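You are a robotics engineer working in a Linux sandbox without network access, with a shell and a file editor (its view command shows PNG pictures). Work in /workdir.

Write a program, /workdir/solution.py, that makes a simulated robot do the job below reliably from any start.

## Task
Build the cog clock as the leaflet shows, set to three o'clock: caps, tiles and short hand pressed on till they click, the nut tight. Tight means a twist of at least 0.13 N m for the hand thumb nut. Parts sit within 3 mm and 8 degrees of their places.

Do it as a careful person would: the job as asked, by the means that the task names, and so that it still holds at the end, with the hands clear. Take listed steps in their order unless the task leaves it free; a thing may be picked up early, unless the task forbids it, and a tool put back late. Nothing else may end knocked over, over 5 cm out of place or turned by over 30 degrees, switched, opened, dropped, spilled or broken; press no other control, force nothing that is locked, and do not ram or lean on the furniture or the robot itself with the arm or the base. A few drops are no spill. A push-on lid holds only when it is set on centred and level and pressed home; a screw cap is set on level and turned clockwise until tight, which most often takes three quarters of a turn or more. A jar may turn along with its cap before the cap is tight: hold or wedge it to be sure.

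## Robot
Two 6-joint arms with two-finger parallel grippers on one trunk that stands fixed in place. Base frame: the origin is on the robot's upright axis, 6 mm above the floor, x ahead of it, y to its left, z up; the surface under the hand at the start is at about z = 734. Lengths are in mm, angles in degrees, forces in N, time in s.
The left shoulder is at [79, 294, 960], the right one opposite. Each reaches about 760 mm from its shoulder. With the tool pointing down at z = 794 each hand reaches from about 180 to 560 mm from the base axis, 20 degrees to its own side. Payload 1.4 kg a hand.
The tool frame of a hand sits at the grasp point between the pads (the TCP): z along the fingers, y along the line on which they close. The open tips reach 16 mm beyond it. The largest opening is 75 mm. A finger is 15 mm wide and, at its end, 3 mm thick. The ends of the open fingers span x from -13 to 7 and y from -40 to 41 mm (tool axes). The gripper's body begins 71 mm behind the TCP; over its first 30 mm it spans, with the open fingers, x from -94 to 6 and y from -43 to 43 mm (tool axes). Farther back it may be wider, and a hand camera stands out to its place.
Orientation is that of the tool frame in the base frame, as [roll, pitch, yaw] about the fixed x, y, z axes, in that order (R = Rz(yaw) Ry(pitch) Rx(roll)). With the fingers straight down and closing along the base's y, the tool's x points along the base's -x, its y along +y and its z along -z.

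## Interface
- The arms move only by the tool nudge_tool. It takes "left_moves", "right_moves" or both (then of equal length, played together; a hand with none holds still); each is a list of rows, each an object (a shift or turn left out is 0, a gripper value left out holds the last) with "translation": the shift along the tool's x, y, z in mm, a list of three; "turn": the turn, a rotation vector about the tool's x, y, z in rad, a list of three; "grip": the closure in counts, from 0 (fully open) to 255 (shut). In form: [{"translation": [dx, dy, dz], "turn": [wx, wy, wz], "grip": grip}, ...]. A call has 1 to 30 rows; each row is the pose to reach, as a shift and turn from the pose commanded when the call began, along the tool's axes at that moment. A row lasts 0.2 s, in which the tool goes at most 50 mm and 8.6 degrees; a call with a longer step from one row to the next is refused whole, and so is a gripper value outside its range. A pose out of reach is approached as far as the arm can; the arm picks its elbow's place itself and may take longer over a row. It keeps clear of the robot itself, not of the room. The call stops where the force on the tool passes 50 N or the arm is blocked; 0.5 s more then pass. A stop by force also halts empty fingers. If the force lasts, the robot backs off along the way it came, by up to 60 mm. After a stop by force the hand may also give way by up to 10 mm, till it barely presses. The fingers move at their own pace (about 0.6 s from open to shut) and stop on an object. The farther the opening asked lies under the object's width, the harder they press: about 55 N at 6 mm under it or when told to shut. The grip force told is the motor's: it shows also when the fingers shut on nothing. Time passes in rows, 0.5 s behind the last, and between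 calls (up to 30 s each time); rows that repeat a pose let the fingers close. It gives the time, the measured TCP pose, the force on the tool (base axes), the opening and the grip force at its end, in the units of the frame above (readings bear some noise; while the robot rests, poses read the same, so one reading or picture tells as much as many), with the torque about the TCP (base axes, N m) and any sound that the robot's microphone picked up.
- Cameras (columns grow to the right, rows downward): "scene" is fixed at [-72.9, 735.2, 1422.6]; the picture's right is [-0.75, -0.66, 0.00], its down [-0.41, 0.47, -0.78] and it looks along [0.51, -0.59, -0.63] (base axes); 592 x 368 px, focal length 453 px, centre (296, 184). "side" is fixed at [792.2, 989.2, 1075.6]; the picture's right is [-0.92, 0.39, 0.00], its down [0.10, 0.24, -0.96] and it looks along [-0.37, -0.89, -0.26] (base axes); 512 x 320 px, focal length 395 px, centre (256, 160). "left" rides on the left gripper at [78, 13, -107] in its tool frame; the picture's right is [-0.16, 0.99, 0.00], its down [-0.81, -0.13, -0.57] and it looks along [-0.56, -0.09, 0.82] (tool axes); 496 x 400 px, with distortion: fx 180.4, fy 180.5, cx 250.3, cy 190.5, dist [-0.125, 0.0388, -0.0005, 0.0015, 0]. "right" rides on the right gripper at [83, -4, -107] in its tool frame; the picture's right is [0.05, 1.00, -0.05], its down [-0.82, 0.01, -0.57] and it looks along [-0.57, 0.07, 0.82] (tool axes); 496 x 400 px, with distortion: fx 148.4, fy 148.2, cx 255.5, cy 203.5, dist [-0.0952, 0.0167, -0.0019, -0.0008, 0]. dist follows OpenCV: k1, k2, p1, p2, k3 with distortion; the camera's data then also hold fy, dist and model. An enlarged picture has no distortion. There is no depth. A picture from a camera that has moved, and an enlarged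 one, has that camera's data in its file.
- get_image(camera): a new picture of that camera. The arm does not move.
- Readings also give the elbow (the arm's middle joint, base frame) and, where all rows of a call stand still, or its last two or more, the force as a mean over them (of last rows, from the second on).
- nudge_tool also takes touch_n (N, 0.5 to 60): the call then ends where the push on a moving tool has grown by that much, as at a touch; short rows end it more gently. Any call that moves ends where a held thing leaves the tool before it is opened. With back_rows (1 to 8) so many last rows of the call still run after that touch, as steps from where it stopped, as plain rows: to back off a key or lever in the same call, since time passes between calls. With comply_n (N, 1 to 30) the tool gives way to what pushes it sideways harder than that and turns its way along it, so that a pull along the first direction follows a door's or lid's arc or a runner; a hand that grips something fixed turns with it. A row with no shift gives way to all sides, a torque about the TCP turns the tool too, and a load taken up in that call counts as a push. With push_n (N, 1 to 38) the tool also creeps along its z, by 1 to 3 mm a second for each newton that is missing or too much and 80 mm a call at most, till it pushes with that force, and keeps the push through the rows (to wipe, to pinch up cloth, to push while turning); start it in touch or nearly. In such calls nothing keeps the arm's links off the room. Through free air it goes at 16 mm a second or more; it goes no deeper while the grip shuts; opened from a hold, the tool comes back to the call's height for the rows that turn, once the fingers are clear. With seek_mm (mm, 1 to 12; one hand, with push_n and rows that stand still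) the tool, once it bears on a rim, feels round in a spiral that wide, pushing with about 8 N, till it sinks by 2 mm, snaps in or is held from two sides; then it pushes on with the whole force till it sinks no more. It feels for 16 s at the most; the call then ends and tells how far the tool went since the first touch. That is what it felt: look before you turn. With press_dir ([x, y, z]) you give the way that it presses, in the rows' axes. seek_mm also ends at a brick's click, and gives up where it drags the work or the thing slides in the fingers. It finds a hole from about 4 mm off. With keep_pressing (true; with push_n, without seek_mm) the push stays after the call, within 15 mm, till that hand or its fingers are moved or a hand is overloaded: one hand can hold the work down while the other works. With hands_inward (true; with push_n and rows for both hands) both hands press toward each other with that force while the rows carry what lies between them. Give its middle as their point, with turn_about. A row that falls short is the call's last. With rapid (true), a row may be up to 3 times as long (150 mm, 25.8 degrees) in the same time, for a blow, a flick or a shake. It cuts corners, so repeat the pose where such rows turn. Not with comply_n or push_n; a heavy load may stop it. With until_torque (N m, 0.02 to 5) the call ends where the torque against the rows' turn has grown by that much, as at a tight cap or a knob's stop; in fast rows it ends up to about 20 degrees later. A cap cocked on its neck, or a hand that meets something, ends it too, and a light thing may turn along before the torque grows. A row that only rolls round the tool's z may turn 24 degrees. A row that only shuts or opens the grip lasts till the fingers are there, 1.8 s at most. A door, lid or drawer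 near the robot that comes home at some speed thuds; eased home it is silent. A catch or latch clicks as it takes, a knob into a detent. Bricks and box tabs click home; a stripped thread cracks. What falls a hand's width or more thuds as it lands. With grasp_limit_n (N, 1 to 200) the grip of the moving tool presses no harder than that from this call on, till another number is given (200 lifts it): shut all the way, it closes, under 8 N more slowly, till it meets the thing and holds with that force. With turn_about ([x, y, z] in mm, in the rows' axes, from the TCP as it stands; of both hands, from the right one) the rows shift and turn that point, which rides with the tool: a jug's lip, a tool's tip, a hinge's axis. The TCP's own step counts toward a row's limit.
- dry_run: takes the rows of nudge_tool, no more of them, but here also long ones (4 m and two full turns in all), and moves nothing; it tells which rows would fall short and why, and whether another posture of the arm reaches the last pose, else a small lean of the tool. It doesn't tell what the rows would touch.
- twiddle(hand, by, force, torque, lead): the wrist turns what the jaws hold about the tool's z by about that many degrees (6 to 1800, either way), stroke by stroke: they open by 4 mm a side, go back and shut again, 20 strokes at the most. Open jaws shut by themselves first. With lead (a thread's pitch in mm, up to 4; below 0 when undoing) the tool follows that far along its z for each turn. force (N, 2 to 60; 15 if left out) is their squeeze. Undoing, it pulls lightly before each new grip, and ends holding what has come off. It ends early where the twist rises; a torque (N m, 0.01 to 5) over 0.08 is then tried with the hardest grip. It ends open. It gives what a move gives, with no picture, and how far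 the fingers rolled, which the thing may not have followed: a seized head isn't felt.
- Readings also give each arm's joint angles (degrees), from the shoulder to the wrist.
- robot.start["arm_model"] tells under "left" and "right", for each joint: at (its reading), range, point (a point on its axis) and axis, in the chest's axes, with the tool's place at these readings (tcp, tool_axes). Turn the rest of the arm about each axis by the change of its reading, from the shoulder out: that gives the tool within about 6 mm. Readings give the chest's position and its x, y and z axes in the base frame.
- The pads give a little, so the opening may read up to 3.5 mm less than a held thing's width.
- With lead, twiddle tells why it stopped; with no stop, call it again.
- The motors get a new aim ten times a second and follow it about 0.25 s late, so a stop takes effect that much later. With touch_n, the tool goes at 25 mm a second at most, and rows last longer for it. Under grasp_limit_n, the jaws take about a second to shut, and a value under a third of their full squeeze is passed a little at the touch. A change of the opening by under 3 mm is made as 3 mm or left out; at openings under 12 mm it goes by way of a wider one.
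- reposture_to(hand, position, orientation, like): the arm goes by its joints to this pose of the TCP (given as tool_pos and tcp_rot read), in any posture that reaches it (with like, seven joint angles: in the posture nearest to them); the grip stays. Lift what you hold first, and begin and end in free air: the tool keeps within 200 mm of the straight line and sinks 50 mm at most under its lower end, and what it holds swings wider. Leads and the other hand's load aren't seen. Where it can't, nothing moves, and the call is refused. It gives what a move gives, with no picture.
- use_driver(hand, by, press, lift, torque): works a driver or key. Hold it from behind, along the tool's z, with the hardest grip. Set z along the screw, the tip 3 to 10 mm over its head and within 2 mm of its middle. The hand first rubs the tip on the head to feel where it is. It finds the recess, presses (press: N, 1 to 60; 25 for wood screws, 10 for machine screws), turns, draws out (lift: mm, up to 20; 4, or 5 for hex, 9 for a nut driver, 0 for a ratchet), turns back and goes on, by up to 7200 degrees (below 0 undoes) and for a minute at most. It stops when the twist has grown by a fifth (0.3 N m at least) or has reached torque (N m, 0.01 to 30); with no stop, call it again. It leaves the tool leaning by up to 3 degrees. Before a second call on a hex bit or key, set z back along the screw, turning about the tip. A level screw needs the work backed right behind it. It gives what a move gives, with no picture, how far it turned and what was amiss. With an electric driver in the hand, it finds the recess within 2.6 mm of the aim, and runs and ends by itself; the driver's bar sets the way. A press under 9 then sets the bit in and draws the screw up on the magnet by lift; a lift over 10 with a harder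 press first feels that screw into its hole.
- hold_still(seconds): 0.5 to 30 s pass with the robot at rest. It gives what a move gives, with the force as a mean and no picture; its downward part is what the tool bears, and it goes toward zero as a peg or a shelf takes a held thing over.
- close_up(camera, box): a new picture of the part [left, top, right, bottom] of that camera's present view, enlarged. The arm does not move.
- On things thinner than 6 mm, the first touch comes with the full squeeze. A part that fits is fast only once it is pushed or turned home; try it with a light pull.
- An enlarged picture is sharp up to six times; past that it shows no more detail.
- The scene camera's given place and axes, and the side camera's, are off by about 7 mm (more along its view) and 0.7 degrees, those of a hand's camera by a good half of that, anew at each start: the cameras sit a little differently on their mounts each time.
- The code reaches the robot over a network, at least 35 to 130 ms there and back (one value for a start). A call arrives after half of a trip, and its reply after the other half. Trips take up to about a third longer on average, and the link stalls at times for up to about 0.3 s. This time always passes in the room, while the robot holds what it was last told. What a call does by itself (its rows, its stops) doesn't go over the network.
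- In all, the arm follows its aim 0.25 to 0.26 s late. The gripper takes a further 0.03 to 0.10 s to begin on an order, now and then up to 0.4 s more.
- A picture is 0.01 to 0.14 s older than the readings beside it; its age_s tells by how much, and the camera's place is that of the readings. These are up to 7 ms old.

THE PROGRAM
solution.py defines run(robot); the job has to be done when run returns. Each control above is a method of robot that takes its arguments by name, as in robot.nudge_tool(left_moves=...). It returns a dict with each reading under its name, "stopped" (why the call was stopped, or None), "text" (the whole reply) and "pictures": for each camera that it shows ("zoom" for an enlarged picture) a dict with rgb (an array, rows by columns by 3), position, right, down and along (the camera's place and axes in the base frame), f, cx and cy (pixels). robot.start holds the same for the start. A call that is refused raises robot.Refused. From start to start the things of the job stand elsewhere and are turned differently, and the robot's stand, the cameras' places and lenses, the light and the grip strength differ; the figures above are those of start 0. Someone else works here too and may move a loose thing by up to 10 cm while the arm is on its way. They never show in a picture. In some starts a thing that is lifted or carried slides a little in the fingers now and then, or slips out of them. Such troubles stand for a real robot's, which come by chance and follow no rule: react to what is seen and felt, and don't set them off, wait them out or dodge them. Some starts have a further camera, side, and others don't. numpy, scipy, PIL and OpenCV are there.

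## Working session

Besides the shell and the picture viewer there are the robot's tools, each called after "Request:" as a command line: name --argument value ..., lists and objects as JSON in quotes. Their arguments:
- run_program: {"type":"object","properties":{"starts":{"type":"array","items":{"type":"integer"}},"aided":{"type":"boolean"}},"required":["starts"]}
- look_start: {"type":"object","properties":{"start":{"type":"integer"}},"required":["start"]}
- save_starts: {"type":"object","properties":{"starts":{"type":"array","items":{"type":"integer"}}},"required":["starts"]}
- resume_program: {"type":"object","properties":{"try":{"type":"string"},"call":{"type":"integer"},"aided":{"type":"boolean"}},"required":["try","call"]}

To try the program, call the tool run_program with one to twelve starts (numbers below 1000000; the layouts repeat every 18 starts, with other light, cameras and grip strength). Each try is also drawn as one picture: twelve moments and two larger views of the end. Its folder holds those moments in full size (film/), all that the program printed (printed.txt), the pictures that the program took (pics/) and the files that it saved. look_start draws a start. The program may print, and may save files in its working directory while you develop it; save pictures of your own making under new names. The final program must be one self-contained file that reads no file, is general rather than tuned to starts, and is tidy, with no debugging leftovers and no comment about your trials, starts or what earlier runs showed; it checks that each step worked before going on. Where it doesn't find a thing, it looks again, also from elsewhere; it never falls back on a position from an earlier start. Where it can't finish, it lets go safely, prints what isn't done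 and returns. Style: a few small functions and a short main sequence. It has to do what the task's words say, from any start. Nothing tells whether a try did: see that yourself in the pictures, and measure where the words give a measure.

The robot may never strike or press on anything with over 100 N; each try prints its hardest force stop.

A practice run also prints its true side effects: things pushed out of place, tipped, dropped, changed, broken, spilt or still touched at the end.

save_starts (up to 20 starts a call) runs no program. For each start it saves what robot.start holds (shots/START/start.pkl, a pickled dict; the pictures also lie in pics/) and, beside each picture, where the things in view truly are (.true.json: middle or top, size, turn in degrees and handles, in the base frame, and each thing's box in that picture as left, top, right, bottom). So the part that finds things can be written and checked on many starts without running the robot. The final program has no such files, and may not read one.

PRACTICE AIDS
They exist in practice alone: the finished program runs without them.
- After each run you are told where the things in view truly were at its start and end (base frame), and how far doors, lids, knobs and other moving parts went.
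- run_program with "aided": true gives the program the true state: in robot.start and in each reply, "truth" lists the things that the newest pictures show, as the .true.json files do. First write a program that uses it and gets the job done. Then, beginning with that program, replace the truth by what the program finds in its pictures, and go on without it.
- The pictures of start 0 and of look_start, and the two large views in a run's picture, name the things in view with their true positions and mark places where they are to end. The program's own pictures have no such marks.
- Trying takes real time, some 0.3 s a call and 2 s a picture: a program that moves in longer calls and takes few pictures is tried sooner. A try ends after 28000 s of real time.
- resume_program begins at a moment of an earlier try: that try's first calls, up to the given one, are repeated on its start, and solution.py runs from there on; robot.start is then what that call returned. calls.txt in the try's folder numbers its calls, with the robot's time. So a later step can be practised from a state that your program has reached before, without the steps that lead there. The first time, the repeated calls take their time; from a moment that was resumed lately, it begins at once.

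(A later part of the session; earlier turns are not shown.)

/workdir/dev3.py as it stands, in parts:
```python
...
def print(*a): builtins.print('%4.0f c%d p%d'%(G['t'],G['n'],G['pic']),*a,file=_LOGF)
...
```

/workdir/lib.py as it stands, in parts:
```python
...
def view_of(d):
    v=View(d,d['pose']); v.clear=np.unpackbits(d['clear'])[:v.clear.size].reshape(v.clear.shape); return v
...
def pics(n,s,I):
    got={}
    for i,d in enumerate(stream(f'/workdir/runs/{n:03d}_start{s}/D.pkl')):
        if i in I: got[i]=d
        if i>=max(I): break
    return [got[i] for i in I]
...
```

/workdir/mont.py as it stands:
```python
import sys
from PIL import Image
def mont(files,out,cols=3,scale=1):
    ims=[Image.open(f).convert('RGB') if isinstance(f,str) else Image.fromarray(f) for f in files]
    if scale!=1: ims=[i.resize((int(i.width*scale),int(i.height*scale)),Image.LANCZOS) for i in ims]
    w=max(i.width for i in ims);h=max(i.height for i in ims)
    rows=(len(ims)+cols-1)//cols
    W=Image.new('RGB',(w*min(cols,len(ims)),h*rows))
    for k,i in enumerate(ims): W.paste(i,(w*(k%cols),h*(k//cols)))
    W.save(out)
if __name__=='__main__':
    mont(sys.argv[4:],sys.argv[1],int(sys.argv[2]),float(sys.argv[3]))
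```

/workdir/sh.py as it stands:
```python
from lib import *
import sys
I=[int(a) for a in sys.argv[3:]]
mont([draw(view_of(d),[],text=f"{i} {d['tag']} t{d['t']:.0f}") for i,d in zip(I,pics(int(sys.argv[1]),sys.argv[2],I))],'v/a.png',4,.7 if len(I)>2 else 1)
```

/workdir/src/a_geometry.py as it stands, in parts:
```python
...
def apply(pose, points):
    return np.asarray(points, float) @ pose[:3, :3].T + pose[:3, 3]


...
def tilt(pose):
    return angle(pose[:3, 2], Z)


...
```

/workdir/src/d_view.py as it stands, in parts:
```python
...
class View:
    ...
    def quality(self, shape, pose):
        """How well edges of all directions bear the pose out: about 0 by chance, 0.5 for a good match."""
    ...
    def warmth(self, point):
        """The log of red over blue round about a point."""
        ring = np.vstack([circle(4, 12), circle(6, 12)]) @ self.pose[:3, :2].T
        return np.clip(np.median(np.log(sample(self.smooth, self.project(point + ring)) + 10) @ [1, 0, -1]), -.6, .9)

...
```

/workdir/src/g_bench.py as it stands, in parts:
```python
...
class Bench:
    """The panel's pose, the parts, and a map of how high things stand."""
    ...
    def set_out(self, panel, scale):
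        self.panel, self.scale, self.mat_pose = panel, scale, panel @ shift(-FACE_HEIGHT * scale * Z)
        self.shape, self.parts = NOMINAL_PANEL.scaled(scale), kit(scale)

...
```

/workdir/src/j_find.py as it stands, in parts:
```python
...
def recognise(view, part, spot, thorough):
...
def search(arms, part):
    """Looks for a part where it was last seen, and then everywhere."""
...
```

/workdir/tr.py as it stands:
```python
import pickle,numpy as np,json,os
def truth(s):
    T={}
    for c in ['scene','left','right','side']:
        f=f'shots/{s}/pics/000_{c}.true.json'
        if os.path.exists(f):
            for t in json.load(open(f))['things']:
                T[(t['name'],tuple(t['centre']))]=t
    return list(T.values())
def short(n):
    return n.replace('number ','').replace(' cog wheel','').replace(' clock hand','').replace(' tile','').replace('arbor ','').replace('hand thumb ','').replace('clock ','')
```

```bash
cd /workdir && grep -n "PART" runs/042_start88/log.txt | tail -3 | cut -c1-140; sed -n 885,921p runs/042_start88/log.txt | cut -c1-140; grep -n " id " runs/042_start88/log.txt | head -20 | cut -c1-120; python -c "
from tr import *
print(short(88))" 2>&1 | tail -25
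```

```text
95: 306 c211 p126 PART red cog
106: 338 c233 p138 PART gold cog
147: 474 c308 p188 PART cap at 4
1714 c1262 p998   no [419.  38. 780.] ( short hand -0.00 long hand -0.00 )
1736 c1265 p1000   no [609. 257. 753.] ( cap at 4 0.09 cap at 4 0.05 )
1736 c1266 p1001   no [650. 261. 753.] ( cap at 4 0.10 short hand 0.07 )
1736 c1267 p1002   no [658. 324. 753.] ( tile VI 0.18 tile IX 0.15 )
1736 c1268 p1003   no [533. 127. 780.] ( short hand 0.10 tile IX 0.10 )
1736 c1269 p1004   no [451. 170. 780.] ( tile III 0.12 tile VI 0.10 )
1736 c1270 p1005   no [487. 127. 780.] ( cap at 4 0.47 nut 0.38 )
1736 c1271 p1006   no [679. 342. 753.] ( cap at 4 0.11 cap at 4 0.11 )
1747 c1274 p1008   id cap at 4 [324. 217.] z+17.9 tilt 92 ( cap at 4 0.39 cap at 4 0.35 )
1747 c1274 p1008  plan left lean 60/32 j4 121 STAGED cost 4.3
1753 c1276 p1009   id cap at 4 [322. 214.] z+12.7 tilt 88 ( cap at 4 0.41 cap at 4 0.36 )
1756 c1277 p1009   creep [ 0.2 -0.4  0.7] 0 [ 0.2 -0.4  0.7] F [-1.2 -0.6  2.1]
1761 c1280 p1009 Trying again: the fingers have missed the cap at 4.
1761 c1280 p1009  search cap at 4 [324.1 218.8 768.6]
1766 c1283 p1011   id cap at 4 [328. 220.] z-11.7 tilt 0 ( cap at 4 0.35 cap at 4 0.35 )
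1766 c1283 p1011  plan left lean 10/10 j4 133 direct cost 15.5
1771 c1285 p1012   no [328. 220. 742.] ( cap at 4 0.26 cap at 4 0.25 )
1771 c1285 p1012  search cap at 4 [327.9 219.6 741.6]
1775 c1288 p1014   id cap at 4 [324. 215.] z+10.1 tilt 87 ( cap at 4 0.41 cap at 4 0.34 )
1775 c1288 p1014  plan left lean 50/37 j4 126 STAGED cost 3.5
1782 c1290 p1015   id cap at 4 [329. 232.] z+2.6 tilt 92 ( cap at 4 0.37 cap at 4 0.30 )
1782 c1290 p1015  plan right lean 45/47 j4 86 STAGED cost 3.8
1795 c1293 p1016   id cap at 4 [328. 214.] z+2.9 tilt 85 ( cap at 4 0.47 cap at 4 0.35 )
1795 c1293 p1016  plan left lean 50/35 j4 125 STAGED cost 3.3
1808 c1296 p1017   id cap at 4 [329. 230.] z+2.4 tilt 91 ( cap at 4 0.36 cap at 4 0.34 )
1808 c1296 p1017 Trying again: the cap at 4 is hard to make out.
1808 c1296 p1017  plan right lean 45/46 j4 87 STAGED cost 3.8
1821 c1299 p1018   id cap at 4 [328. 214.] z+3.2 tilt 86 ( cap at 4 0.47 cap at 4 0.35 )
1821 c1299 p1018  plan left lean 50/36 j4 125 STAGED cost 3.4
1834 c1302 p1019   id cap at 4 [327. 227.] z+0.7 tilt 88 ( cap at 4 0.36 cap at 4 0.31 )
1834 c1302 p1019  plan right lean 45/43 j4 81 STAGED cost 3.1
1846 c1305 p1020   id cap at 4 [328. 213.] z+3.6 tilt 88 ( cap at 4 0.42 cap at 4 0.34 )
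1846 c1305 p1020  plan left lean 50/38 j4 125 STAGED cost 3.7
1860 c1308 p1021   id cap at 4 [329. 227.] z+0.6 tilt 87 ( cap at 4 0.37 cap at 4 0.31 )
1860 c1308 p1021 Trying again: the cap at 4 is hard to make out.
1860 c1308 p1021  plan right lean 45/42 j4 81 STAGED cost 2.9
1873 c1311 p1022   id cap at 4 [327. 214.] z+3.7 tilt 87 ( cap at 4 0.46 cap at 4 0.36 )
2:  82 c51 p25   id short hand [ 313. -223.] z-3.7 tilt 0 ( short hand 0.67 long hand 0.36 )
4:  82 c53 p27   id tile XII [ 358. -325.] z-12.1 tilt 18 ( tile XII 0.65 tile XII 0.65 )
6:  82 c55 p29   id nut [ 379. -189.] z-3.4 tilt 0 ( nut 0.52 cap at 4 0.27 )
7:  82 c56 p30   id tile IX [ 429. -277.] z-2.6 tilt 0 ( tile IX 0.71 tile XII 0.40 )
12:  82 c61 p35   id cap at 4 [ 314. -135.] z-4.5 tilt 0 ( cap at 4 0.62 nut 0.26 )
18: 101 c69 p42   id cap at 8 [ 491. -163.] z-4.9 tilt 0 ( cap at 8 0.60 nut 0.30 )
19: 101 c70 p43   id long hand [ 596. -117.] z-4.5 tilt 0 ( long hand 0.56 short hand 0.29 )
20: 109 c73 p45   id tile III [ 449. -100.] z-0.0 tilt 0 ( tile III 0.59 tile VI 0.36 )
21: 113 c76 p47   id cap at 12 [305. -39.] z-2.8 tilt 0 ( cap at 12 0.62 nut 0.28 )
29: 132 c87 p56   id red cog [297. 154.] z-3.2 tilt 3 ( red cog 0.50 red cog 0.50 )
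33: 144 c95 p62   id silver cog [528. 294.] z-2.3 tilt 0 ( silver cog 0.59 nut 0.25 )
37: 152 c101 p67   id copper cog [312. 228.] z-3.3 tilt 0 ( copper cog 0.58 nut 0.55 )
44: 159 c110 p75   id blue cog [406. 376.] z-3.8 tilt 1 ( blue cog 0.59 teal cog 0.33 )
50: 167 c118 p82   id teal cog [653. 419.] z-13.7 tilt 0 ( teal cog 0.58 blue cog 0.27 )
56: 178 c122 p85   id teal cog [653. 421.] z-12.7 tilt 0 ( teal cog 0.52 teal cog 0.52 )
66: 213 c142 p95   id silver cog [525. 291.] z-3.5 tilt 0 ( silver cog 0.55 silver cog 0.55 )
76: 247 c169 p105   id copper cog [310. 228.] z-1.5 tilt 0 ( copper cog 0.48 copper cog 0.48 )
86: 278 c189 p115   id blue cog [407. 377.] z-2.6 tilt 0 ( blue cog 0.55 blue cog 0.55 )
97: 310 c213 p127   id red cog [295. 154.] z-0.5 tilt 0 ( red cog 0.47 red cog 0.47 )
122: 381 c257 p157   id tile VI [291.  37.] z-10.4 tilt 35 ( tile VI 0.62 tile VI 0.62 )
Traceback (most recent call last):
  File "<string>", line 3, in <module>
    print(short(88))
          ~~~~~^^^^
  File "/workdir/tr.py", line 11, in short
    return n.replace('number ','').replace(' cog wheel','').replace(' clock hand','').replace(' tile','').replace('arbor ','').replace('hand thumb ','').replace('clock ','')
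           ^^^^^^^^^
AttributeError: 'int' object has no attribute 'replace'
```

```bash
cd /workdir && sed -n 104,175p runs/042_start88/log.txt | grep -v "   no " | cut -c1-140; cat tr.py; python sh.py 42 88 1008 1009 1011 1012 1014 1015 1016 1017
```

```text
 335 c229 p136   seat 0.36 0.44 [ 0.5 -0.3  0.3 -0.1  0.1  0.2] F [-5.4  1.8  1.8]
 338 c233 p138   confirm 0.45 [ 0.3 -0.  -0. ] tilt 0 
 338 c233 p138 PART gold cog
 338 c233 p138  search gold cog None
 381 c257 p157   id tile VI [291.  37.] z-10.4 tilt 35 ( tile VI 0.62 tile VI 0.62 )
 437 c282 p176   id gold cog [273. 413.] z-14.7 tilt 21 ( gold cog 0.48 gold cog 0.48 )
 437 c282 p176  plan left lean 10/24 j4 162 direct cost 2.6
 443 c284 p177   id gold cog [272. 412.] z-13.0 tilt 20 ( gold cog 0.41 gold cog 0.41 )
 450 c289 p177   creep [-3.3 -1.3 -2.1] 4 [ 0.  -0.3 -0.4] F [-2.7 -0.1 -1.5]
 453 c292 p178   held 0.47 0.47 vis 1.0 open 16.4/8.4 16.0/53.5 [-0.1  0.1 -0.  -0.7  0.2 -1.5]
 453 c292 p178   seatcost 0.1 j4 54
 459 c295 p180   seat 0.49 0.49 [-0.2  7.  27.7  0.5  0.3  0.3] F [-1.9  0.5  1.8]
 463 c298 p182   seat 0.51 0.46 [-0.4 -0.6 10.8 -0.2  0.2  0.6] F [-7.5  3.9 -1.4]
 467 c301 p184   seat 0.50 0.44 [ 0.  -0.3  4.5 -0.  -0.1  0.6] F [-6.7  4.5  0.7]
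 471 c304 p186   seat 0.51 0.44 [-0.5 -0.   0.3  0.2 -0.1  0.4] F [-9.3  4.  -0.3]
 474 c308 p188   confirm 0.53 [0.3 0.2 0.1] tilt 0 
 474 c308 p188 PART cap at 4
 474 c308 p188  plan right lean 10/10 j4 127 direct cost 0.7
 484 c311 p189   id nut [ 320. -129.] z-10.3 tilt 0 ( nut 0.46 nut 0.46 )
 484 c311 p189  search cap at 4 [ 313.7 -135.3  748.8]
import pickle,numpy as np,json,os
def truth(s):
    T={}
    for c in ['scene','left','right','side']:
        f=f'shots/{s}/pics/000_{c}.true.json'
        if os.path.exists(f):
            for t in json.load(open(f))['things']:
                T[(t['name'],tuple(t['centre']))]=t
    return list(T.values())
def short(n):
    return n.replace('number ','').replace(' cog wheel','').replace(' clock hand','').replace(' tile','').replace('arbor ','').replace('hand thumb ','').replace('clock ','')
```

View /workdir/v/a.png

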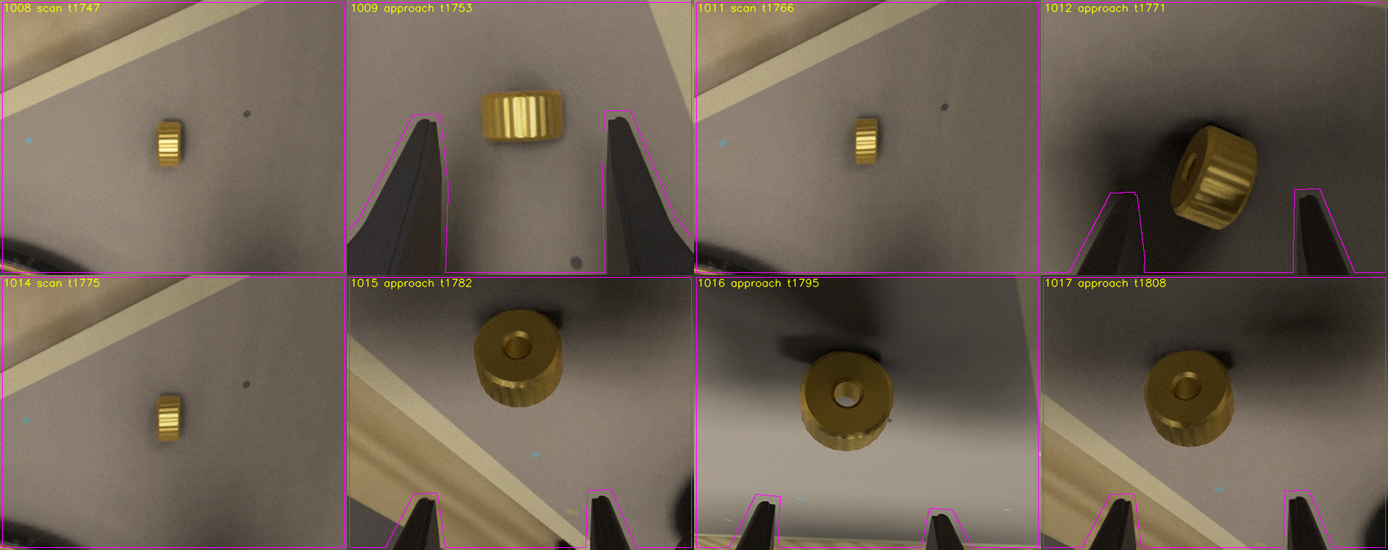

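Request:
resume_program --try "042_start88" --call 308

```text
start 88: the program ran to its end; ended at 581 s after 69 calls; force stops 0; side effects: none; picture: runs/046_start88/film.png
truly, at the start (base frame, mm): copper cog wheel middle [320.0, 219.0, 752.0], turned -25.0 degrees; silver cog wheel middle [536.0, 275.0, 752.0], turned 146.0 degrees; teal cog wheel middle [666.0, 395.0, 741.0], turned 127.0 degrees; gold cog wheel middle [289.0, 403.0, 751.0], turned -168.0 degrees; red cog wheel middle [302.0, 145.0, 752.0], turned 176.0 degrees; blue cog wheel middle [422.0, 363.0, 752.0], turned -76.0 degrees; long clock hand middle [606.0, -103.0, 750.0], turned 64.0 degrees; arbor cap middle [485.0, -176.0, 751.0], turned -154.0 degrees; arbor cap middle [311.0, -143.0, 751.0], turned -100.0 degrees; arbor cap middle [305.0, -48.0, 751.0], turned 1.0 degrees; number twelve tile middle [348.0, -335.0, 745.0], turned -52.0 degrees; number three tile middle [448.0, -114.0, 751.0], turned -109.0 degrees; number six tile middle [291.0, 28.0, 748.0], turned -33.0 degrees; number nine tile middle [421.0, -288.0, 751.0], turned -117.0 degrees; short clock hand middle [303.0, -209.0, 750.0], turned 100.0 degrees; hand thumb nut middle [374.0, -199.0, 751.0], turned -4.0 degrees
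truly, at the end (base frame, mm): copper cog wheel middle [477.0, 97.0, 780.0], turned -18.0 degrees; silver cog wheel middle [476.0, 12.0, 780.0], turned 115.0 degrees; teal cog wheel middle [402.0, 54.0, 780.0], turned 84.0 degrees; gold cog wheel middle [501.0, 54.0, 793.0], turned 79.0 degrees; red cog wheel middle [427.0, 97.0, 793.0], turned -169.0 degrees; blue cog wheel middle [428.0, 12.0, 793.0], turned -125.0 degrees; long clock hand middle [606.0, -103.0, 750.0], turned 64.0 degrees; arbor cap middle [427.0, 97.0, 805.0], turned -120.0 degrees; arbor cap middle [428.0, 11.0, 805.0], turned -91.0 degrees; arbor cap middle [501.0, 55.0, 805.0], turned 40.0 degrees; number twelve tile middle [348.0, -335.0, 745.0], turned -52.0 degrees; number three tile middle [448.0, -114.0, 751.0], turned -109.0 degrees; number six tile middle [290.0, 28.0, 748.0], turned -31.0 degrees; number nine tile middle [421.0, -288.0, 751.0], turned -117.0 degrees; short clock hand middle [303.0, -209.0, 750.0], turned 100.0 degrees; hand thumb nut middle [374.0, -199.0, 751.0], turned -4.0 degrees
```

```bash
cd /workdir && cat runs/046_start88/log.txt | grep -v "   no \| seat \|creep" | cut -c1-330 | head -50; python sh.py 42 78 188 189 190 191; cp v/a.png v/b.png; grep -n "p18[5-9] \|p19[0-3] " runs/042_start78/log.txt | cut -c1-140; grep -n "p15[2-6] " runs/042_start82/log.txt | cut -c1-140
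```

```text
   0 c308 p-1 [('cap at 4', array([ 314., -135.]), np.float64(0.62)), ('cap at 8', array([ 491., -163.]), np.float64(0.6)), ('cap at 12', array([305., -39.]), np.float64(0.62)), ('tile IX', array([ 429., -277.]), np.float64(0.71)), ('tile VI', array([291.,  37.]), np.float64(0.62)), ('tile III', array([ 449., -100.]), np.float64
   0 c308 p-1 PART cap at 4
   0 c308 p-1  plan right lean 10/10 j4 127 direct cost 0.7
 484 c311 p0   id cap at 4 [ 315. -132.] z-3.4 tilt 2 ( cap at 4 0.44 cap at 4 0.41 )
 491 c316 p1   held 0.30 0.30 0.30 vis 1.0 open 15.2/11.5 14.8/49.6 [ 0.  -0.1 -0.   0.1  0.  -0. ]
 491 c316 p1   seatcost 0.1 j4 56
 504 c325 p5    ! nudge_tool heard: snap
 505 c326 p5   press [15, 20, 25] clicked
 508 c330 p7   confirm 0.45 [-0.1  0.4 -0.3] tilt 1 
 508 c330 p7 PART cap at 8
 508 c330 p7  plan right lean 20/20 j4 96 direct cost 1.5
 512 c332 p8   id cap at 8 [ 491. -160.] z-2.1 tilt 1 ( cap at 8 0.50 cap at 8 0.50 )
 519 c337 p9   held 0.37 0.37 0.37 vis 1.0 open 14.8/14.0 14.4/50.6 [ 0.6 -0.1  0.4 -0.   0.2  0. ]
 519 c337 p9   seatcost 0.8 j4 47
 533 c346 p13    ! nudge_tool heard: snap
 534 c347 p13   press [14, 23, 26] clicked
 536 c351 p15   confirm 0.38 [-0.3 -0.5  0.1] tilt 0 
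 536 c351 p15 PART cap at 12
 536 c351 p15  plan left lean 10/10 j4 92 direct cost 0.1
 548 c354 p16   id cap at 12 [306. -41.] z+0.6 tilt 2 ( cap at 12 0.45 cap at 12 0.45 )
 556 c360 p17   held 0.31 0.31 0.25 vis 1.0 open 14.8/8.8 14.8/49.2 [-0.3  0.  -0.2 -0.2 -0.3  0. ]
 556 c360 p17   seatcost 0.2 j4 51
 560 c362 p18   held 0.19 0.28 vis 1.0 open 14.8/8.8 14.8/49.8 [-0.   0.   0.   0.  -0.4 -0. ]
 572 c371 p23    ! nudge_tool heard: snap
 573 c372 p23   press [16, 20] clicked
 576 c376 p25   confirm 0.50 [0.1 0.3 0.1] tilt 2 
 576 c376 p25 [('tile IX', array([ 429., -277.]), np.float64(0.71)), ('tile VI', array([291.,  37.]), np.float64(0.62)), ('tile III', array([ 449., -100.]), np.float64(0.59)), ('tile XII', array([ 358., -325.]), np.float64(0.65)), ('short hand', array([ 313., -223.]), np.float64(0.67)), ('long hand', array([ 596., -117.]), np.fl
 581 c377 p25 END real 172 s, in calls 162, cpu 11 rss 149 panel moved [ 1.9 -0.3 -0.2]
156: 449 c325 p186   id cap at 12 [319.  12.] z-6.3 tilt 89 ( cap at 12 0.35 cap at 12 0.32 )
157: 449 c325 p186  plan left lean 70/24 j4 98 STAGED cost 3.4
158: 456 c327 p187   no [314.  10. 763.] ( cap at 12 0.32 cap at 12 0.31 )
159: 456 c327 p187  search cap at 12 [314.   10.3 763.3]
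160: 462 c330 p189   id cap at 12 [319.  10.] z-9.1 tilt 89 ( cap at 12 0.34 cap at 12 0.29 )
161: 462 c330 p189  plan left lean 70/24 j4 98 STAGED cost 3.4
162: 470 c332 p190   id cap at 12 [308.   8.] z-9.5 tilt 95 ( cap at 12 0.32 cap at 12 0.30 )
163: 470 c332 p190  plan left lean 75/20 j4 77 STAGED cost 2.5
164: 479 c335 p191   id cap at 12 [312.  11.] z-7.0 tilt 0 ( cap at 12 0.35 cap at 12 0.35 )
165: 479 c335 p191 Trying again: the cap at 12 is hard to make out.
166: 479 c335 p191  plan left lean 15/15 j4 109 direct cost 0.3
167: 484 c337 p192   id cap at 12 [318.  10.] z-10.5 tilt 90 ( cap at 12 0.39 cap at 12 0.26 )
168: 484 c337 p192  plan left lean 75/15 j4 115 STAGED cost 2.4
169: 492 c339 p193   id cap at 12 [316.   9.] z-15.9 tilt 87 ( cap at 12 0.41 cap at 12 0.40 )
170: 496 c342 p193   creep [0.4 2.2 1.4] 2 [ 0.8 -0.1 -0.3] F [-2.2  3.   2.9]
128: 393 c283 p153   confirm 0.52 [-0.2  0.2 -0.7] tilt 1 
129: 393 c283 p153 PART cap at 8
130: 393 c283 p153  plan left lean 15/15 j4 49 direct cost 16.2
131: 406 c287 p154   id cap at 8 [ 230. -210.] z-5.7 tilt 1 ( cap at 8 0.52 cap at 8 0.52 )
132: 413 c295 p154   creep [-0.   1.8  6. ] 7 [-0.4  2.   4. ] F [-3.1  7.9 18.6]
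133: 418 c298 p154 Trying again: the fingers have missed the cap at 8.
134: 418 c298 p154  search cap at 8 [ 229.6 -209.6  762.2]
135: 429 c303 p156   id cap at 8 [ 227. -206.] z-10.3 tilt 87 ( cap at 8 0.35 cap at 8 0.34 )
136: 429 c303 p156  plan right lean 105/18 j4 127 STAGED cost 2.4
```

```bash
cd /workdir && python sh.py 42 78 186 187 189 190 191 192 193 194; cp v/a.png v/b.png;  python sh.py 42 82 154 155 156 157; python -c "
import cv2,numpy as np
cv2.imwrite('v/a.png',np.vstack([cv2.imread('v/b.png'),cv2.imread('v/a.png')]))"; sed -n 146,156p runs/042_start78/log.txt | cut -c1-140;  sed -n 170,182p runs/042_start78/log.txt | cut -c1-140; sed -n 136,150p runs/042_start82/log.txt | cut -c1-140
```

```text
 421 c311 p176   no [421.   6. 767.] ( short hand 0.13 long hand 0.11 )
 421 c312 p177   no [312.   4. 767.] ( cap at 12 0.31 cap at 12 0.27 )
 421 c313 p178   no [262. -80. 767.] ( tile XII 0.09 long hand 0.09 )
 421 c314 p179   no [259. -13. 767.] ( long hand 0.12 tile III 0.12 )
 433 c318 p181   no [267. 108. 767.] ( tile VI 0.10 tile III 0.10 )
 433 c319 p182   no [241. 161. 767.] ( long hand 0.10 tile IX 0.09 )
 433 c320 p183   id cap at 12 [319.  15.] z-6.7 tilt 90 ( cap at 12 0.34 cap at 12 0.24 )
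 433 c320 p183  plan left lean 70/24 j4 100 STAGED cost 3.3
 443 c322 p184   no [313.  13. 763.] ( cap at 12 0.32 cap at 12 0.32 )
 443 c322 p184  search cap at 12 [313.4  13.4 762.9]
 449 c325 p186   id cap at 12 [319.  12.] z-6.3 tilt 89 ( cap at 12 0.35 cap at 12 0.32 )
 496 c342 p193   creep [0.4 2.2 1.4] 2 [ 0.8 -0.1 -0.3] F [-2.2  3.   2.9]
 499 c345 p194   held 0.33 0.33 0.34 vis 1.0 open 14.8/9.3 14.2/49.4 [-0.1 -0.4 -0.   0.1 -0.  -0.3]
 499 c345 p194   seatcost inf j4 14
 510 c349 p194  set down cap at 12 [547.  283.6 767.7]
 510 c349 p194  plan left lean 15/15 j4 74 direct cost 0.2
 514 c351 p195   id cap at 12 [539. 286.] z-1.6 tilt 2 ( cap at 12 0.50 cap at 12 0.49 )
 517 c354 p195   creep [-1.5 -1.5  2. ] 2 [-0.1 -0.4 -0.2] F [-6.3 -0.3  1.7]
 521 c357 p196   held 0.37 0.37 0.38 vis 1.0 open 14.6/14.3 14.2/50.7 [ 0.4  0.1  0.2  0.1  0.  -0. ]
 521 c357 p196   seatcost 0.2 j4 58
 524 c359 p197   held 0.19 0.28 vis 1.0 open 14.6/14.3 14.2/50.3 [ 0.1  0.   0.   0.   0.1 -0. ]
 524 c360 p198   seat 0.19 0.47 [-3.7  3.1 15.8  0.6  0.3 -0.9] F [-0.1 -0.9  2.3]
 528 c363 p200   seat 0.27 0.46 [ 0.   0.   1.2 -0.  -0.1 -0.2] F [-0.5 -0.4  1.4]
 530 c364 p200    ! nudge_tool heard: snap
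 429 c303 p156  plan right lean 105/18 j4 127 STAGED cost 2.4
 433 c305 p157   id cap at 8 [ 224. -206.] z-11.5 tilt 85 ( cap at 8 0.40 cap at 8 0.40 )
 438 c309 p157   creep [-1.5 -2.8  0.1] 3 [-0.  -0.3 -0.2] F [-2.7 -2.6  1.3]
 442 c312 p158   held 0.24 0.24 0.41 vis 1.0 open 14.1/10.3 13.3/59.0 [ 0.4 -2.   0.6  0.1 -0.2 -0.3]
 442 c312 p158   seatcost inf j4 14
 449 c316 p158  set down cap at 8 [ 288.4 -138.7  769.4]
 449 c316 p158  search cap at 8 [ 288.4 -138.7  769.4]
 452 c319 p160   id cap at 8 [ 296. -134.] z-0.6 tilt 87 ( cap at 8 0.35 cap at 8 0.33 )
 452 c319 p160  plan left lean 80/7 j4 60 STAGED cost 2.3
 463 c322 p161   id cap at 8 [ 294. -138.] z-3.0 tilt 83 ( cap at 8 0.43 cap at 8 0.32 )
 467 c324 p161   creep [-0.4  2.2  1.9] 1 [-0.5  0.8  0.5] F [-3.   8.   0.8]
 470 c327 p162   held 0.33 0.33 0.43 vis 1.0 open 14.1/12.4 13.5/59.7 [-1.5  0.2 -1.2  0.   0.4 -0.4]
 470 c327 p162   seatcost inf j4 14
 481 c331 p162  set down cap at 8 [499.2 141.7 766.8]
 481 c331 p162  plan left lean 10/10 j4 73 direct cost 0.2
```

View /workdir/v/a.png

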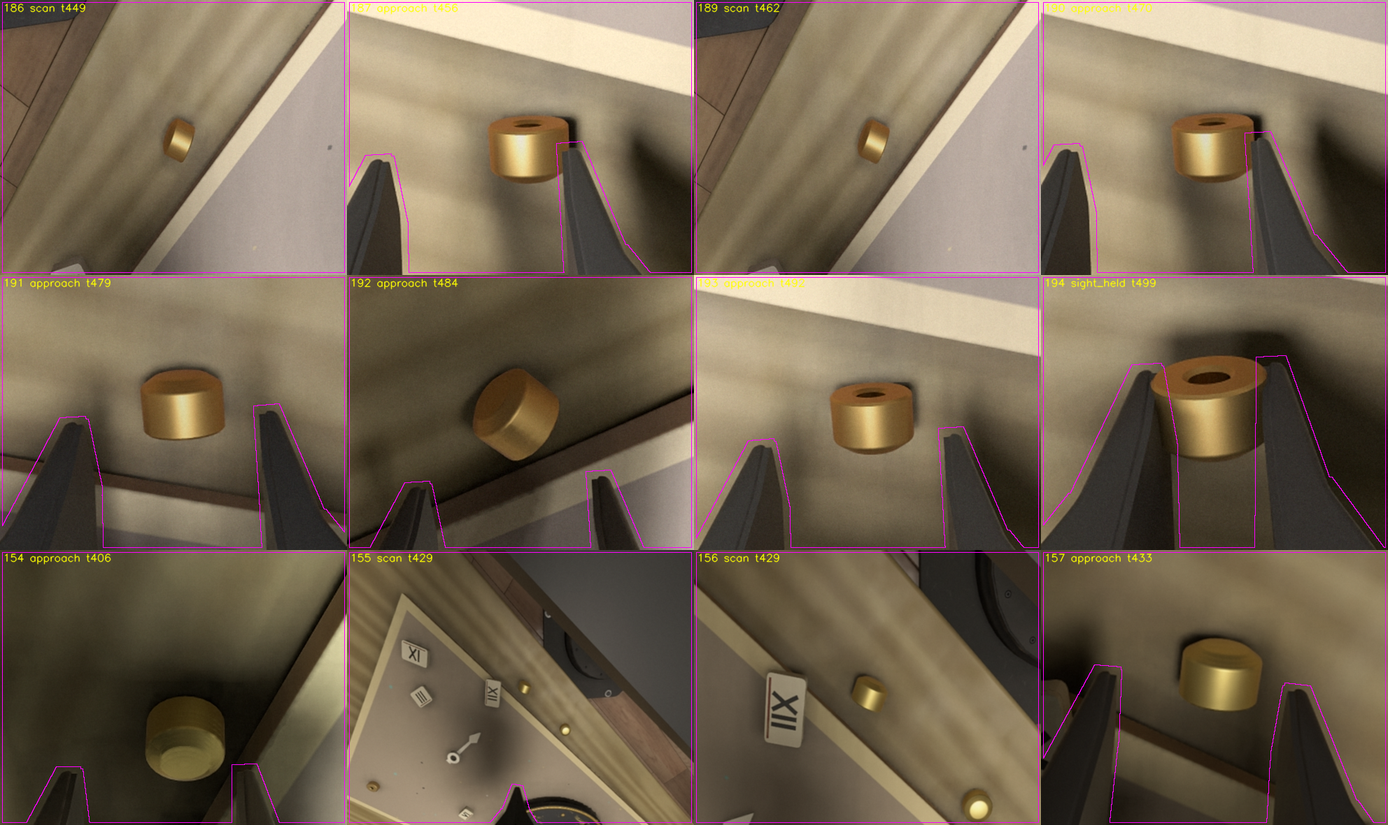

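```bash
cd /workdir && cat an33.py | head -20; cat > an47.py <<'E'
from lib import *
for s,I in (('78',[177,183,184,186,187,189,190,191,192,193]),('82',[156,157,160,161])):
    for i,d in zip(I,pics(42,s,I)):
        b=Bench(); b.set_out(d['panel'],d['scale']); v=view_of(d); p=b.parts[6]
        m,P,_=recognise(v,p,d['centre'],True)
        print(s,i,'merit %.2f q %.2f warm %.2f tilt %.0f'%(m,v.quality(p.shape,P),v.warmth(apply(P,p.middle)),tilt(P)),P[:3,3].round(), 'nut %.2f'%recognise(v,b.parts[-1],d['centre'],True)[0])
E
python an47.py; python - <<'P'
import glob,re,collections
H=collections.Counter(); L=[]
for f in glob.glob('/workdir/runs/03[27]_start*/log.txt')+[f'/workdir/runs/042_start{s}/log.txt' for s in (78,82,87)]:
    for l in open(f):
        m=re.search(r'   no \[.*?\] \( ([a-zA-Z ]+?(?: \d+)?) (-?\d\.\d\d)',l)
        if m:
            q=float(m[2]); H[round(q//.02*.02,2)]+=1
            if .2<=q<.33: L.append((q,f.split('/')[-2],l.strip()[:100]))
print(sorted(H.items()))
for x in sorted(L): print(*x)
P
```

```text
from lib import *
def bench_of(d):
    b=Bench(); b.set_out(d['panel'],d['scale'])
    for p,x in zip(b.parts,d['done']): p.done=x
    b.move_panel(d['panel']); return b
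if __name__=='__main__':
    ims=[]
    for i,d in zip((222,224,226),pics(32,50,[222,224,226])): ims.append(draw(view_of(d),[(bench_of(d).dial(),d['panel'])],text=str(i)))
    for i,d in zip((261,265,274),pics(32,50,[261,265,274])): ims.append(draw(view_of(d),[(kit(d['scale'])[14].shape,d['tool']@d['hold'])],text=str(i)))
    for i,d in zip((341,419),pics(32,40,[341,419])): ims.append(draw(view_of(d),[],text=str(i)))
    mont(ims,'v/a.png',4,.8)
78 177 merit 0.31 q 0.38 warm 0.73 tilt 89 [318.   4. 773.] nut 0.28
78 183 merit 0.34 q 0.41 warm 0.76 tilt 90 [319.  15. 763.] nut 0.25
78 184 merit 0.32 q 0.32 warm 0.74 tilt 2 [313.   9. 754.] nut 0.28
78 186 merit 0.35 q 0.42 warm 0.78 tilt 89 [319.  12. 763.] nut 0.29
78 187 merit 0.32 q 0.39 warm 0.78 tilt 91 [308.   8. 759.] nut 0.24
78 189 merit 0.34 q 0.41 warm 0.76 tilt 89 [319.  10. 760.] nut 0.28
78 190 merit 0.32 q 0.39 warm 0.78 tilt 95 [308.   8. 761.] nut 0.30
78 191 merit 0.35 q 0.35 warm 0.81 tilt 1 [312.  10. 755.] nut 0.22
78 192 merit 0.39 q 0.46 warm 0.90 tilt 90 [318.  10. 759.] nut 0.26
78 193 merit 0.41 q 0.48 warm 0.79 tilt 87 [316.   9. 754.] nut 0.30
82 156 merit 0.35 q 0.42 warm 0.80 tilt 87 [ 227. -206.  760.] nut 0.29
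82 157 merit 0.40 q 0.47 warm 0.83 tilt 85 [ 224. -206.  759.] nut 0.32
82 160 merit 0.35 q 0.42 warm 0.74 tilt 87 [ 296. -134.  770.] nut 0.27
82 161 merit 0.43 q 0.50 warm 0.63 tilt 83 [ 294. -138.  767.] nut 0.35
[(-0.08, 2), (0.0, 3), (0.02, 15), (0.04, 103), (0.06, 53), (0.08, 137), (0.1, 285), (0.12, 108), (0.14, 146), (0.16, 103), (0.18, 22), (0.2, 57), (0.22, 12), (0.24, 13), (0.26, 16), (0.28, 18), (0.3, 6), (0.32, 6), (0.34, 1), (0.36, 3), (0.38, 4), (0.4, 9), (0.42, 2), (0.46, 1), (0.48, 2), (0.52, 1), (0.56, 1), (0.6, 1)]
0.2 032_start0 78 c52 p27   no [ 378. -212.  750.] ( tile IX 0.20 tile III 0.15 )
0.2 032_start40 122 c85 p54   no [564.  37. 761.] ( long hand 0.20 short hand 0.18 )
0.2 032_start40 151 c111 p74   no [ 400. -317.  761.] ( tile VI 0.20 tile III 0.18 )
0.2 032_start40 204 c135 p92   no [564.  35. 761.] ( nut 0.20 long hand 0.16 )
0.2 032_start40 216 c143 p97   no [330. 436. 761.] ( tile IX 0.20 tile VI 0.19 )
0.2 032_start40 563 c402 p214   no [193.  13. 761.] ( tile VI 0.20 tile XII 0.17 )
0.2 032_start40 764 c514 p304   no [183.  36. 761.] ( tile VI 0.20 long hand 0.13 )
0.2 032_start40 894 c595 p370   no [182.  36. 761.] ( tile VI 0.20 tile VI 0.11 )
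0.2 032_start44 116 c87 p57   no [300. -86. 752.] ( tile III 0.20 tile IX 0.19 )
0.2 032_start47 112 c81 p51   no [325. -34. 751.] ( tile XII 0.20 long hand 0.17 )
0.2 032_start47 112 c83 p53   no [329. -52. 751.] ( tile VI 0.20 tile IX 0.19 )
0.2 032_start47 130 c96 p63   no [523. 265. 751.] ( long hand 0.20 tile III 0.04 )
0.2 032_start47 78 c58 p33   no [ 590. -262.  751.] ( nut 0.20 short hand 0.14 )
0.2 032_start48 164 c119 p83   no [314. 392. 756.] ( tile VI 0.20 tile IX 0.19 )
0.2 032_start49 145 c110 p76   no [288. 538. 750.] ( tile VI 0.20 tile III 0.20 )
0.2 032_start49 145 c111 p77   no [309. 553. 750.] ( tile VI 0.20 tile IX 0.19 )
0.2 032_start52 307 c240 p145   no [ 236. -164.  754.] ( tile VI 0.20 short hand 0.10 )
0.2 032_start9 146 c108 p74   no [238. 431. 760.] ( tile III 0.20 tile VI 0.19 )
0.2 037_start54 134 c91 p59   no [291.  12. 751.] ( tile IX 0.20 tile XII 0.19 )
0.2 037_start54 554 c370 p181   no [ 381. -212.  751.] ( tile VI 0.20 tile VI 0.17 )
0.2 037_start57 140 c103 p69   no [281. 471. 753.] ( tile VI 0.20 tile III 0.20 )
0.2 037_start60 120 c88 p58   no [261. -14. 767.] ( tile VI 0.20 tile III 0.18 )
0.2 037_start61 114 c79 p49   no [191. -68. 763.] ( tile IX 0.20 tile VI 0.17 )
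0.2 037_start71 136 c100 p66   no [302. 507. 759.] ( tile VI 0.20 tile III 0.20 )
0.21 032_start0 126 c84 p52   no [292.  16. 750.] ( tile XII 0.21 tile VI 0.21 )
0.21 032_start40 563 c401 p213   no [183.  35. 761.] ( tile VI 0.21 tile III 0.12 )
0.21 032_start40 619 c432 p238   no [ 183. -229.  761.] ( tile VI 0.21 tile XII 0.13 )
0.21 032_start40 646 c451 p254   no [452.  22. 788.] ( nut 0.21 short hand 0.18 )
0.21 032_start40 689 c471 p270   no [ 537. -319.  761.] ( tile VI 0.21 tile III 0.14 )
0.21 032_start40 689 c476 p275   no [ 648. -258.  761.] ( tile VI 0.21 tile VI 0.16 )
0.21 032_start40 834 c565 p346   no [452.  22. 788.] ( nut 0.21 short hand 0.15 )
0.21 032_start49 121 c88 p58   no [250.  21. 750.] ( tile IX 0.21 tile VI 0.19 )
0.21 037_start55 133 c88 p56   no [283.   5. 752.] ( tile VI 0.21 tile IX 0.20 )
0.21 037_start57 196 c144 p102   no [234. -27. 753.] ( tile XII 0.21 tile IX 0.20 )
0.21 037_start60 460 c337 p189   no [259.   2. 767.] ( cap at 12 0.21 cap at 12 0.11 )
0.21 037_start68 119 c76 p46   no [305. -11. 767.] ( tile IX 0.21 tile III 0.20 )
0.21 037_start71 117 c87 p57   no [277.  -6. 759.] ( tile IX 0.21 tile VI 0.19 )
0.22 032_start40 151 c109 p72   no [ 243. -292.  761.] ( tile IX 0.22 long hand 0.16 )
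0.22 032_start40 166 c119 p81   no [ 648. -260.  761.] ( tile VI 0.22 tile IX 0.14 )
0.22 032_start40 646 c448 p251   no [494.  44. 788.] ( nut 0.22 short hand 0.12 )
0.22 032_start40 646 c453 p256   no [445.   5. 788.] ( long hand 0.22 nut 0.21 )
0.22 032_start40 716 c488 p284   no [183.  33. 761.] ( tile VI 0.22 tile III 0.13 )
0.22 032_start40 741 c497 p290   no [ 175. -106.  761.] ( tile VI 0.22 long hand 0.13 )
0.22 032_start40 764 c515 p305   no [194.  11. 761.] ( tile VI 0.22 tile XII 0.14 )
0.22 032_start40 78 c51 p26   no [ 244. -293.  761.] ( tile IX 0.22 long hand 0.13 )
0.22 032_start40 808 c546 p330   no [ 649. -260.  761.] ( tile VI 0.22 tile XII 0.16 )
0.22 032_start44 500 c366 p190   no [ 472. -322.  752.] ( tile VI 0.22 short hand 0.13 )
0.22 032_start44 76 c59 p34   no [ 575. -309.  752.] ( tile XII 0.22 tile IX 0.17 )
0.22 032_start50 111 c78 p48   no [305. -11. 766.] ( tile III 0.22 tile XII 0.19 )
0.22 032_start52 115 c81 p51   no [289.  45. 754.] ( tile IX 0.22 tile VI 0.22 )
0.22 032_start52 336 c252 p154   no [230. -55. 754.] ( tile VI 0.22 tile VI 0.13 )
0.22 037_start54 593 c383 p188   no [ 375. -214.  751.] ( tile VI 0.22 tile VI 0.19 )
0.22 037_start54 605 c389 p193   no [ 381. -213.  751.] ( tile VI 0.22 tile VI 0.17 )
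0.22 037_start57 116 c84 p54   no [234. -27. 753.] ( tile IX 0.22 tile VI 0.20 )
0.22 037_start60 460 c341 p193   no [265. -99. 767.] ( tile IX 0.22 tile VI 0.21 )
0.22 042_start78 120 c86 p55   no [260. -17. 767.] ( tile VI 0.22 tile IX 0.20 )
0.22 042_start82 122 c90 p59   no [ 182. -126.  768.] ( tile IX 0.22 tile XII 0.20 )
0.23 032_start40 716 c487 p283   no [192.   9. 761.] ( tile VI 0.23 tile VI 0.15 )
0.23 032_start40 834 c560 p341   no [493.  44. 788.] ( nut 0.23 short hand 0.18 )
0.23 032_start9 80 c54 p29   no [ 413. -306.  760.] ( long hand 0.23 tile VI 0.17 )
0.24 032_start40 563 c409 p221   no [408.  79. 788.] ( nut 0.24 tile VI -0.03 )
0.24 032_start40 605 c424 p232   no [220. 212. 761.] ( tile VI 0.24 tile III 0.15 )
0.24 032_start40 716 c490 p286   no [150. -64. 761.] ( tile VI 0.24 tile III 0.16 )
0.24 032_start40 785 c526 p314   no [ 244. -292.  761.] ( tile VI 0.24 tile XII 0.10 )
0.24 032_start40 785 c527 p315   no [ 182. -229.  761.] ( tile VI 0.24 tile VI 0.15 )
0.24 032_start40 834 c557 p338   no [565.  40. 761.] ( long hand 0.24 short hand 0.20 )
0.24 032_start40 894 c599 p374   no [391.  24. 788.] ( nut 0.24 tile III 0.14 )
0.24 032_start44 89 c68 p42   no [ 584. -314.  752.] ( tile VI 0.24 tile IX 0.21 )
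0.24 037_start62 118 c87 p57   no [299. -85. 750.] ( tile IX 0.24 tile VI 0.22 )
0.25 032_start40 1017 c667 p431   no [ 178. -297.  761.] ( tile VI 0.25 tile XII 0.18 )
0.25 032_start40 151 c110 p73   no [ 182. -227.  761.] ( tile VI 0.25 tile VI 0.12 )
0.25 032_start40 741 c499 p292   no [ 173. -137.  761.] ( tile VI 0.25 tile III 0.12 )
0.25 032_start40 834 c562 p343   no [488.  59. 788.] ( nut 0.25 short hand 0.11 )
0.25 032_start50 143 c105 p69   no [695. 339. 765.] ( teal cog 0.25 short hand 0.15 )
0.25 032_start50 161 c115 p75   no [692. 337. 764.] ( teal cog 0.25 long hand 0.18 )
0.25 032_start9 533 c383 p194   no [ 310. -300.  760.] ( tile VI 0.25 tile VI 0.17 )
0.25 037_start54 593 c384 p189   no [ 297. -278.  751.] ( tile VI 0.25 tile VI 0.25 )
0.25 037_start56 80 c61 p36   no [ 589. -394.  748.] ( tile XII 0.25 red cog 0.16 )
0.25 037_start58 126 c88 p57   no [565.  41. 757.] ( long hand 0.25 long hand 0.25 )
0.25 037_start60 108 c79 p51   no [315.   0. 767.] ( cap at 12 0.25 nut 0.20 )
0.25 037_start64 277 c189 p121   no [556. -30. 770.] ( long hand 0.25 long hand 0.24 )
0.25 042_start78 120 c85 p54   no [313.  15. 767.] ( cap at 12 0.25 tile III 0.17 )
0.26 032_start0 810 c557 p243   no [539.  75. 778.] ( nut 0.26 nut -0.01 )
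0.26 032_start40 563 c406 p218   no [391.  24. 788.] ( nut 0.26 tile III 0.14 )
0.26 032_start40 619 c431 p237   no [ 244. -292.  761.] ( tile VI 0.26 short hand 0.09 )
0.26 032_start40 632 c441 p246   no [446. -11. 788.] ( long hand 0.26 short hand 0.22 )
0.26 032_start40 834 c564 p345   no [469.   6. 788.] ( short hand 0.26 nut 0.24 )
0.26 032_start40 857 c570 p349   no [ 244. -291.  761.] ( tile VI 0.26 short hand 0.09 )
0.26 032_start40 986 c648 p414   no [560.  40. 761.] ( long hand 0.26 long hand 0.21 )
0.26 032_start52 307 c237 p142   no [ 241. -258.  754.] ( tile VI 0.26 long hand 0.17 )
0.27 032_start40 1017 c665 p429   no [ 245. -291.  761.] ( tile VI 0.27 tile XII 0.14 )
0.27 032_start40 646 c450 p253   no [469.   5. 788.] ( short hand 0.27 nut 0.24 )
0.27 032_start40 764 c519 p309   no [391.  25. 788.] ( nut 0.27 tile III 0.14 )
0.27 032_start40 834 c563 p344   no [477.  30. 788.] ( nut 0.27 short hand 0.13 )
0.27 032_start41 123 c85 p55   no [ 173. -127.  769.] ( tile VI 0.27 tile VI 0.23 )
0.27 032_start52 307 c234 p139   no [ 313. -303.  754.] ( tile VI 0.27 tile XII 0.24 )
0.27 037_start62 89 c68 p42   no [ 678. -159.  750.] ( short hand 0.27 nut 0.16 )
0.27 037_start68 164 c106 p68   no [694. 340. 766.] ( teal cog 0.27 teal cog 0.27 )
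0.28 032_start38 119 c86 p57   no [364. 106. 747.] ( nut 0.28 cap at 8 0.24 )
0.28 032_start40 818 c552 p335   no [447. -12. 788.] ( long hand 0.28 short hand 0.21 )
0.28 032_start44 500 c364 p188   no [ 390. -313.  752.] ( tile VI 0.28 tile VI 0.18 )
0.28 032_start44 76 c51 p26   no [ 390. -313.  752.] ( tile IX 0.28 tile IX 0.22 )
0.28 032_start52 598 c426 p224   no [287.  56. 765.] ( tile VI 0.28 long hand 0.24 )
0.28 037_start68 174 c111 p71   no [692. 339. 765.] ( teal cog 0.28 short hand 0.17 )
0.29 032_start40 912 c605 p379   no [220. 213. 761.] ( tile VI 0.29 tile III 0.14 )
0.29 032_start40 954 c631 p400   no [ 540. -319.  761.] ( tile VI 0.29 tile XII 0.15 )
0.29 037_start56 144 c106 p72   no [344. 159. 748.] ( nut 0.29 cap at 8 0.24 )
0.29 037_start60 120 c87 p57   no [318.  11. 767.] ( cap at 12 0.29 cap at 12 0.26 )
0.29 037_start68 154 c101 p65   no [699. 342. 769.] ( teal cog 0.29 teal cog 0.29 )
0.29 042_start78 106 c77 p48   no [312.   4. 767.] ( cap at 12 0.29 cap at 12 0.28 )
0.3 032_start0 799 c550 p238   no [444. -69. 750.] ( nut 0.30 nut 0.25 )
0.3 032_start38 268 c174 p104   no [359. 138. 742.] ( copper cog 0.30 tile VI 0.17 )
0.3 032_start40 1017 c668 p432   no [ 158. -295.  761.] ( tile VI 0.30 tile III 0.14 )
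0.3 032_start40 664 c457 p259   no [307. 425. 761.] ( tile VI 0.30 tile VI 0.19 )
0.3 032_start40 933 c620 p392   no [307. 425. 761.] ( tile VI 0.30 tile VI 0.19 )
0.3 032_start50 151 c110 p72   no [703. 344. 771.] ( teal cog 0.30 short hand 0.18 )
0.31 032_start38 256 c169 p101   no [360. 138. 745.] ( copper cog 0.31 copper cog 0.31 )
0.31 032_start38 281 c179 p107   no [360. 139. 742.] ( copper cog 0.31 cap at 8 0.21 )
0.31 032_start40 664 c456 p258   no [327. 437. 761.] ( tile VI 0.31 tile XII 0.18 )
0.31 032_start44 762 c525 p243   no [ 710. -141.  744.] ( long hand 0.31 long hand 0.11 )
0.31 037_start60 460 c335 p187   no [318.   5. 767.] ( cap at 12 0.31 cap at 12 0.31 )
0.31 042_start78 421 c312 p177   no [312.   4. 767.] ( cap at 12 0.31 cap at 12 0.27 )
0.32 032_start40 947 c627 p397   no [ 637. -258.  761.] ( tile VI 0.32 tile VI 0.14 )
0.32 037_start56 334 c218 p138   no [359. 139. 746.] ( copper cog 0.32 copper cog 0.32 )
0.32 042_start78 443 c322 p184   no [313.  13. 763.] ( cap at 12 0.32 cap at 12 0.32 )
0.32 042_start78 456 c327 p187   no [314.  10. 763.] ( cap at 12 0.32 cap at 12 0.31 )
```

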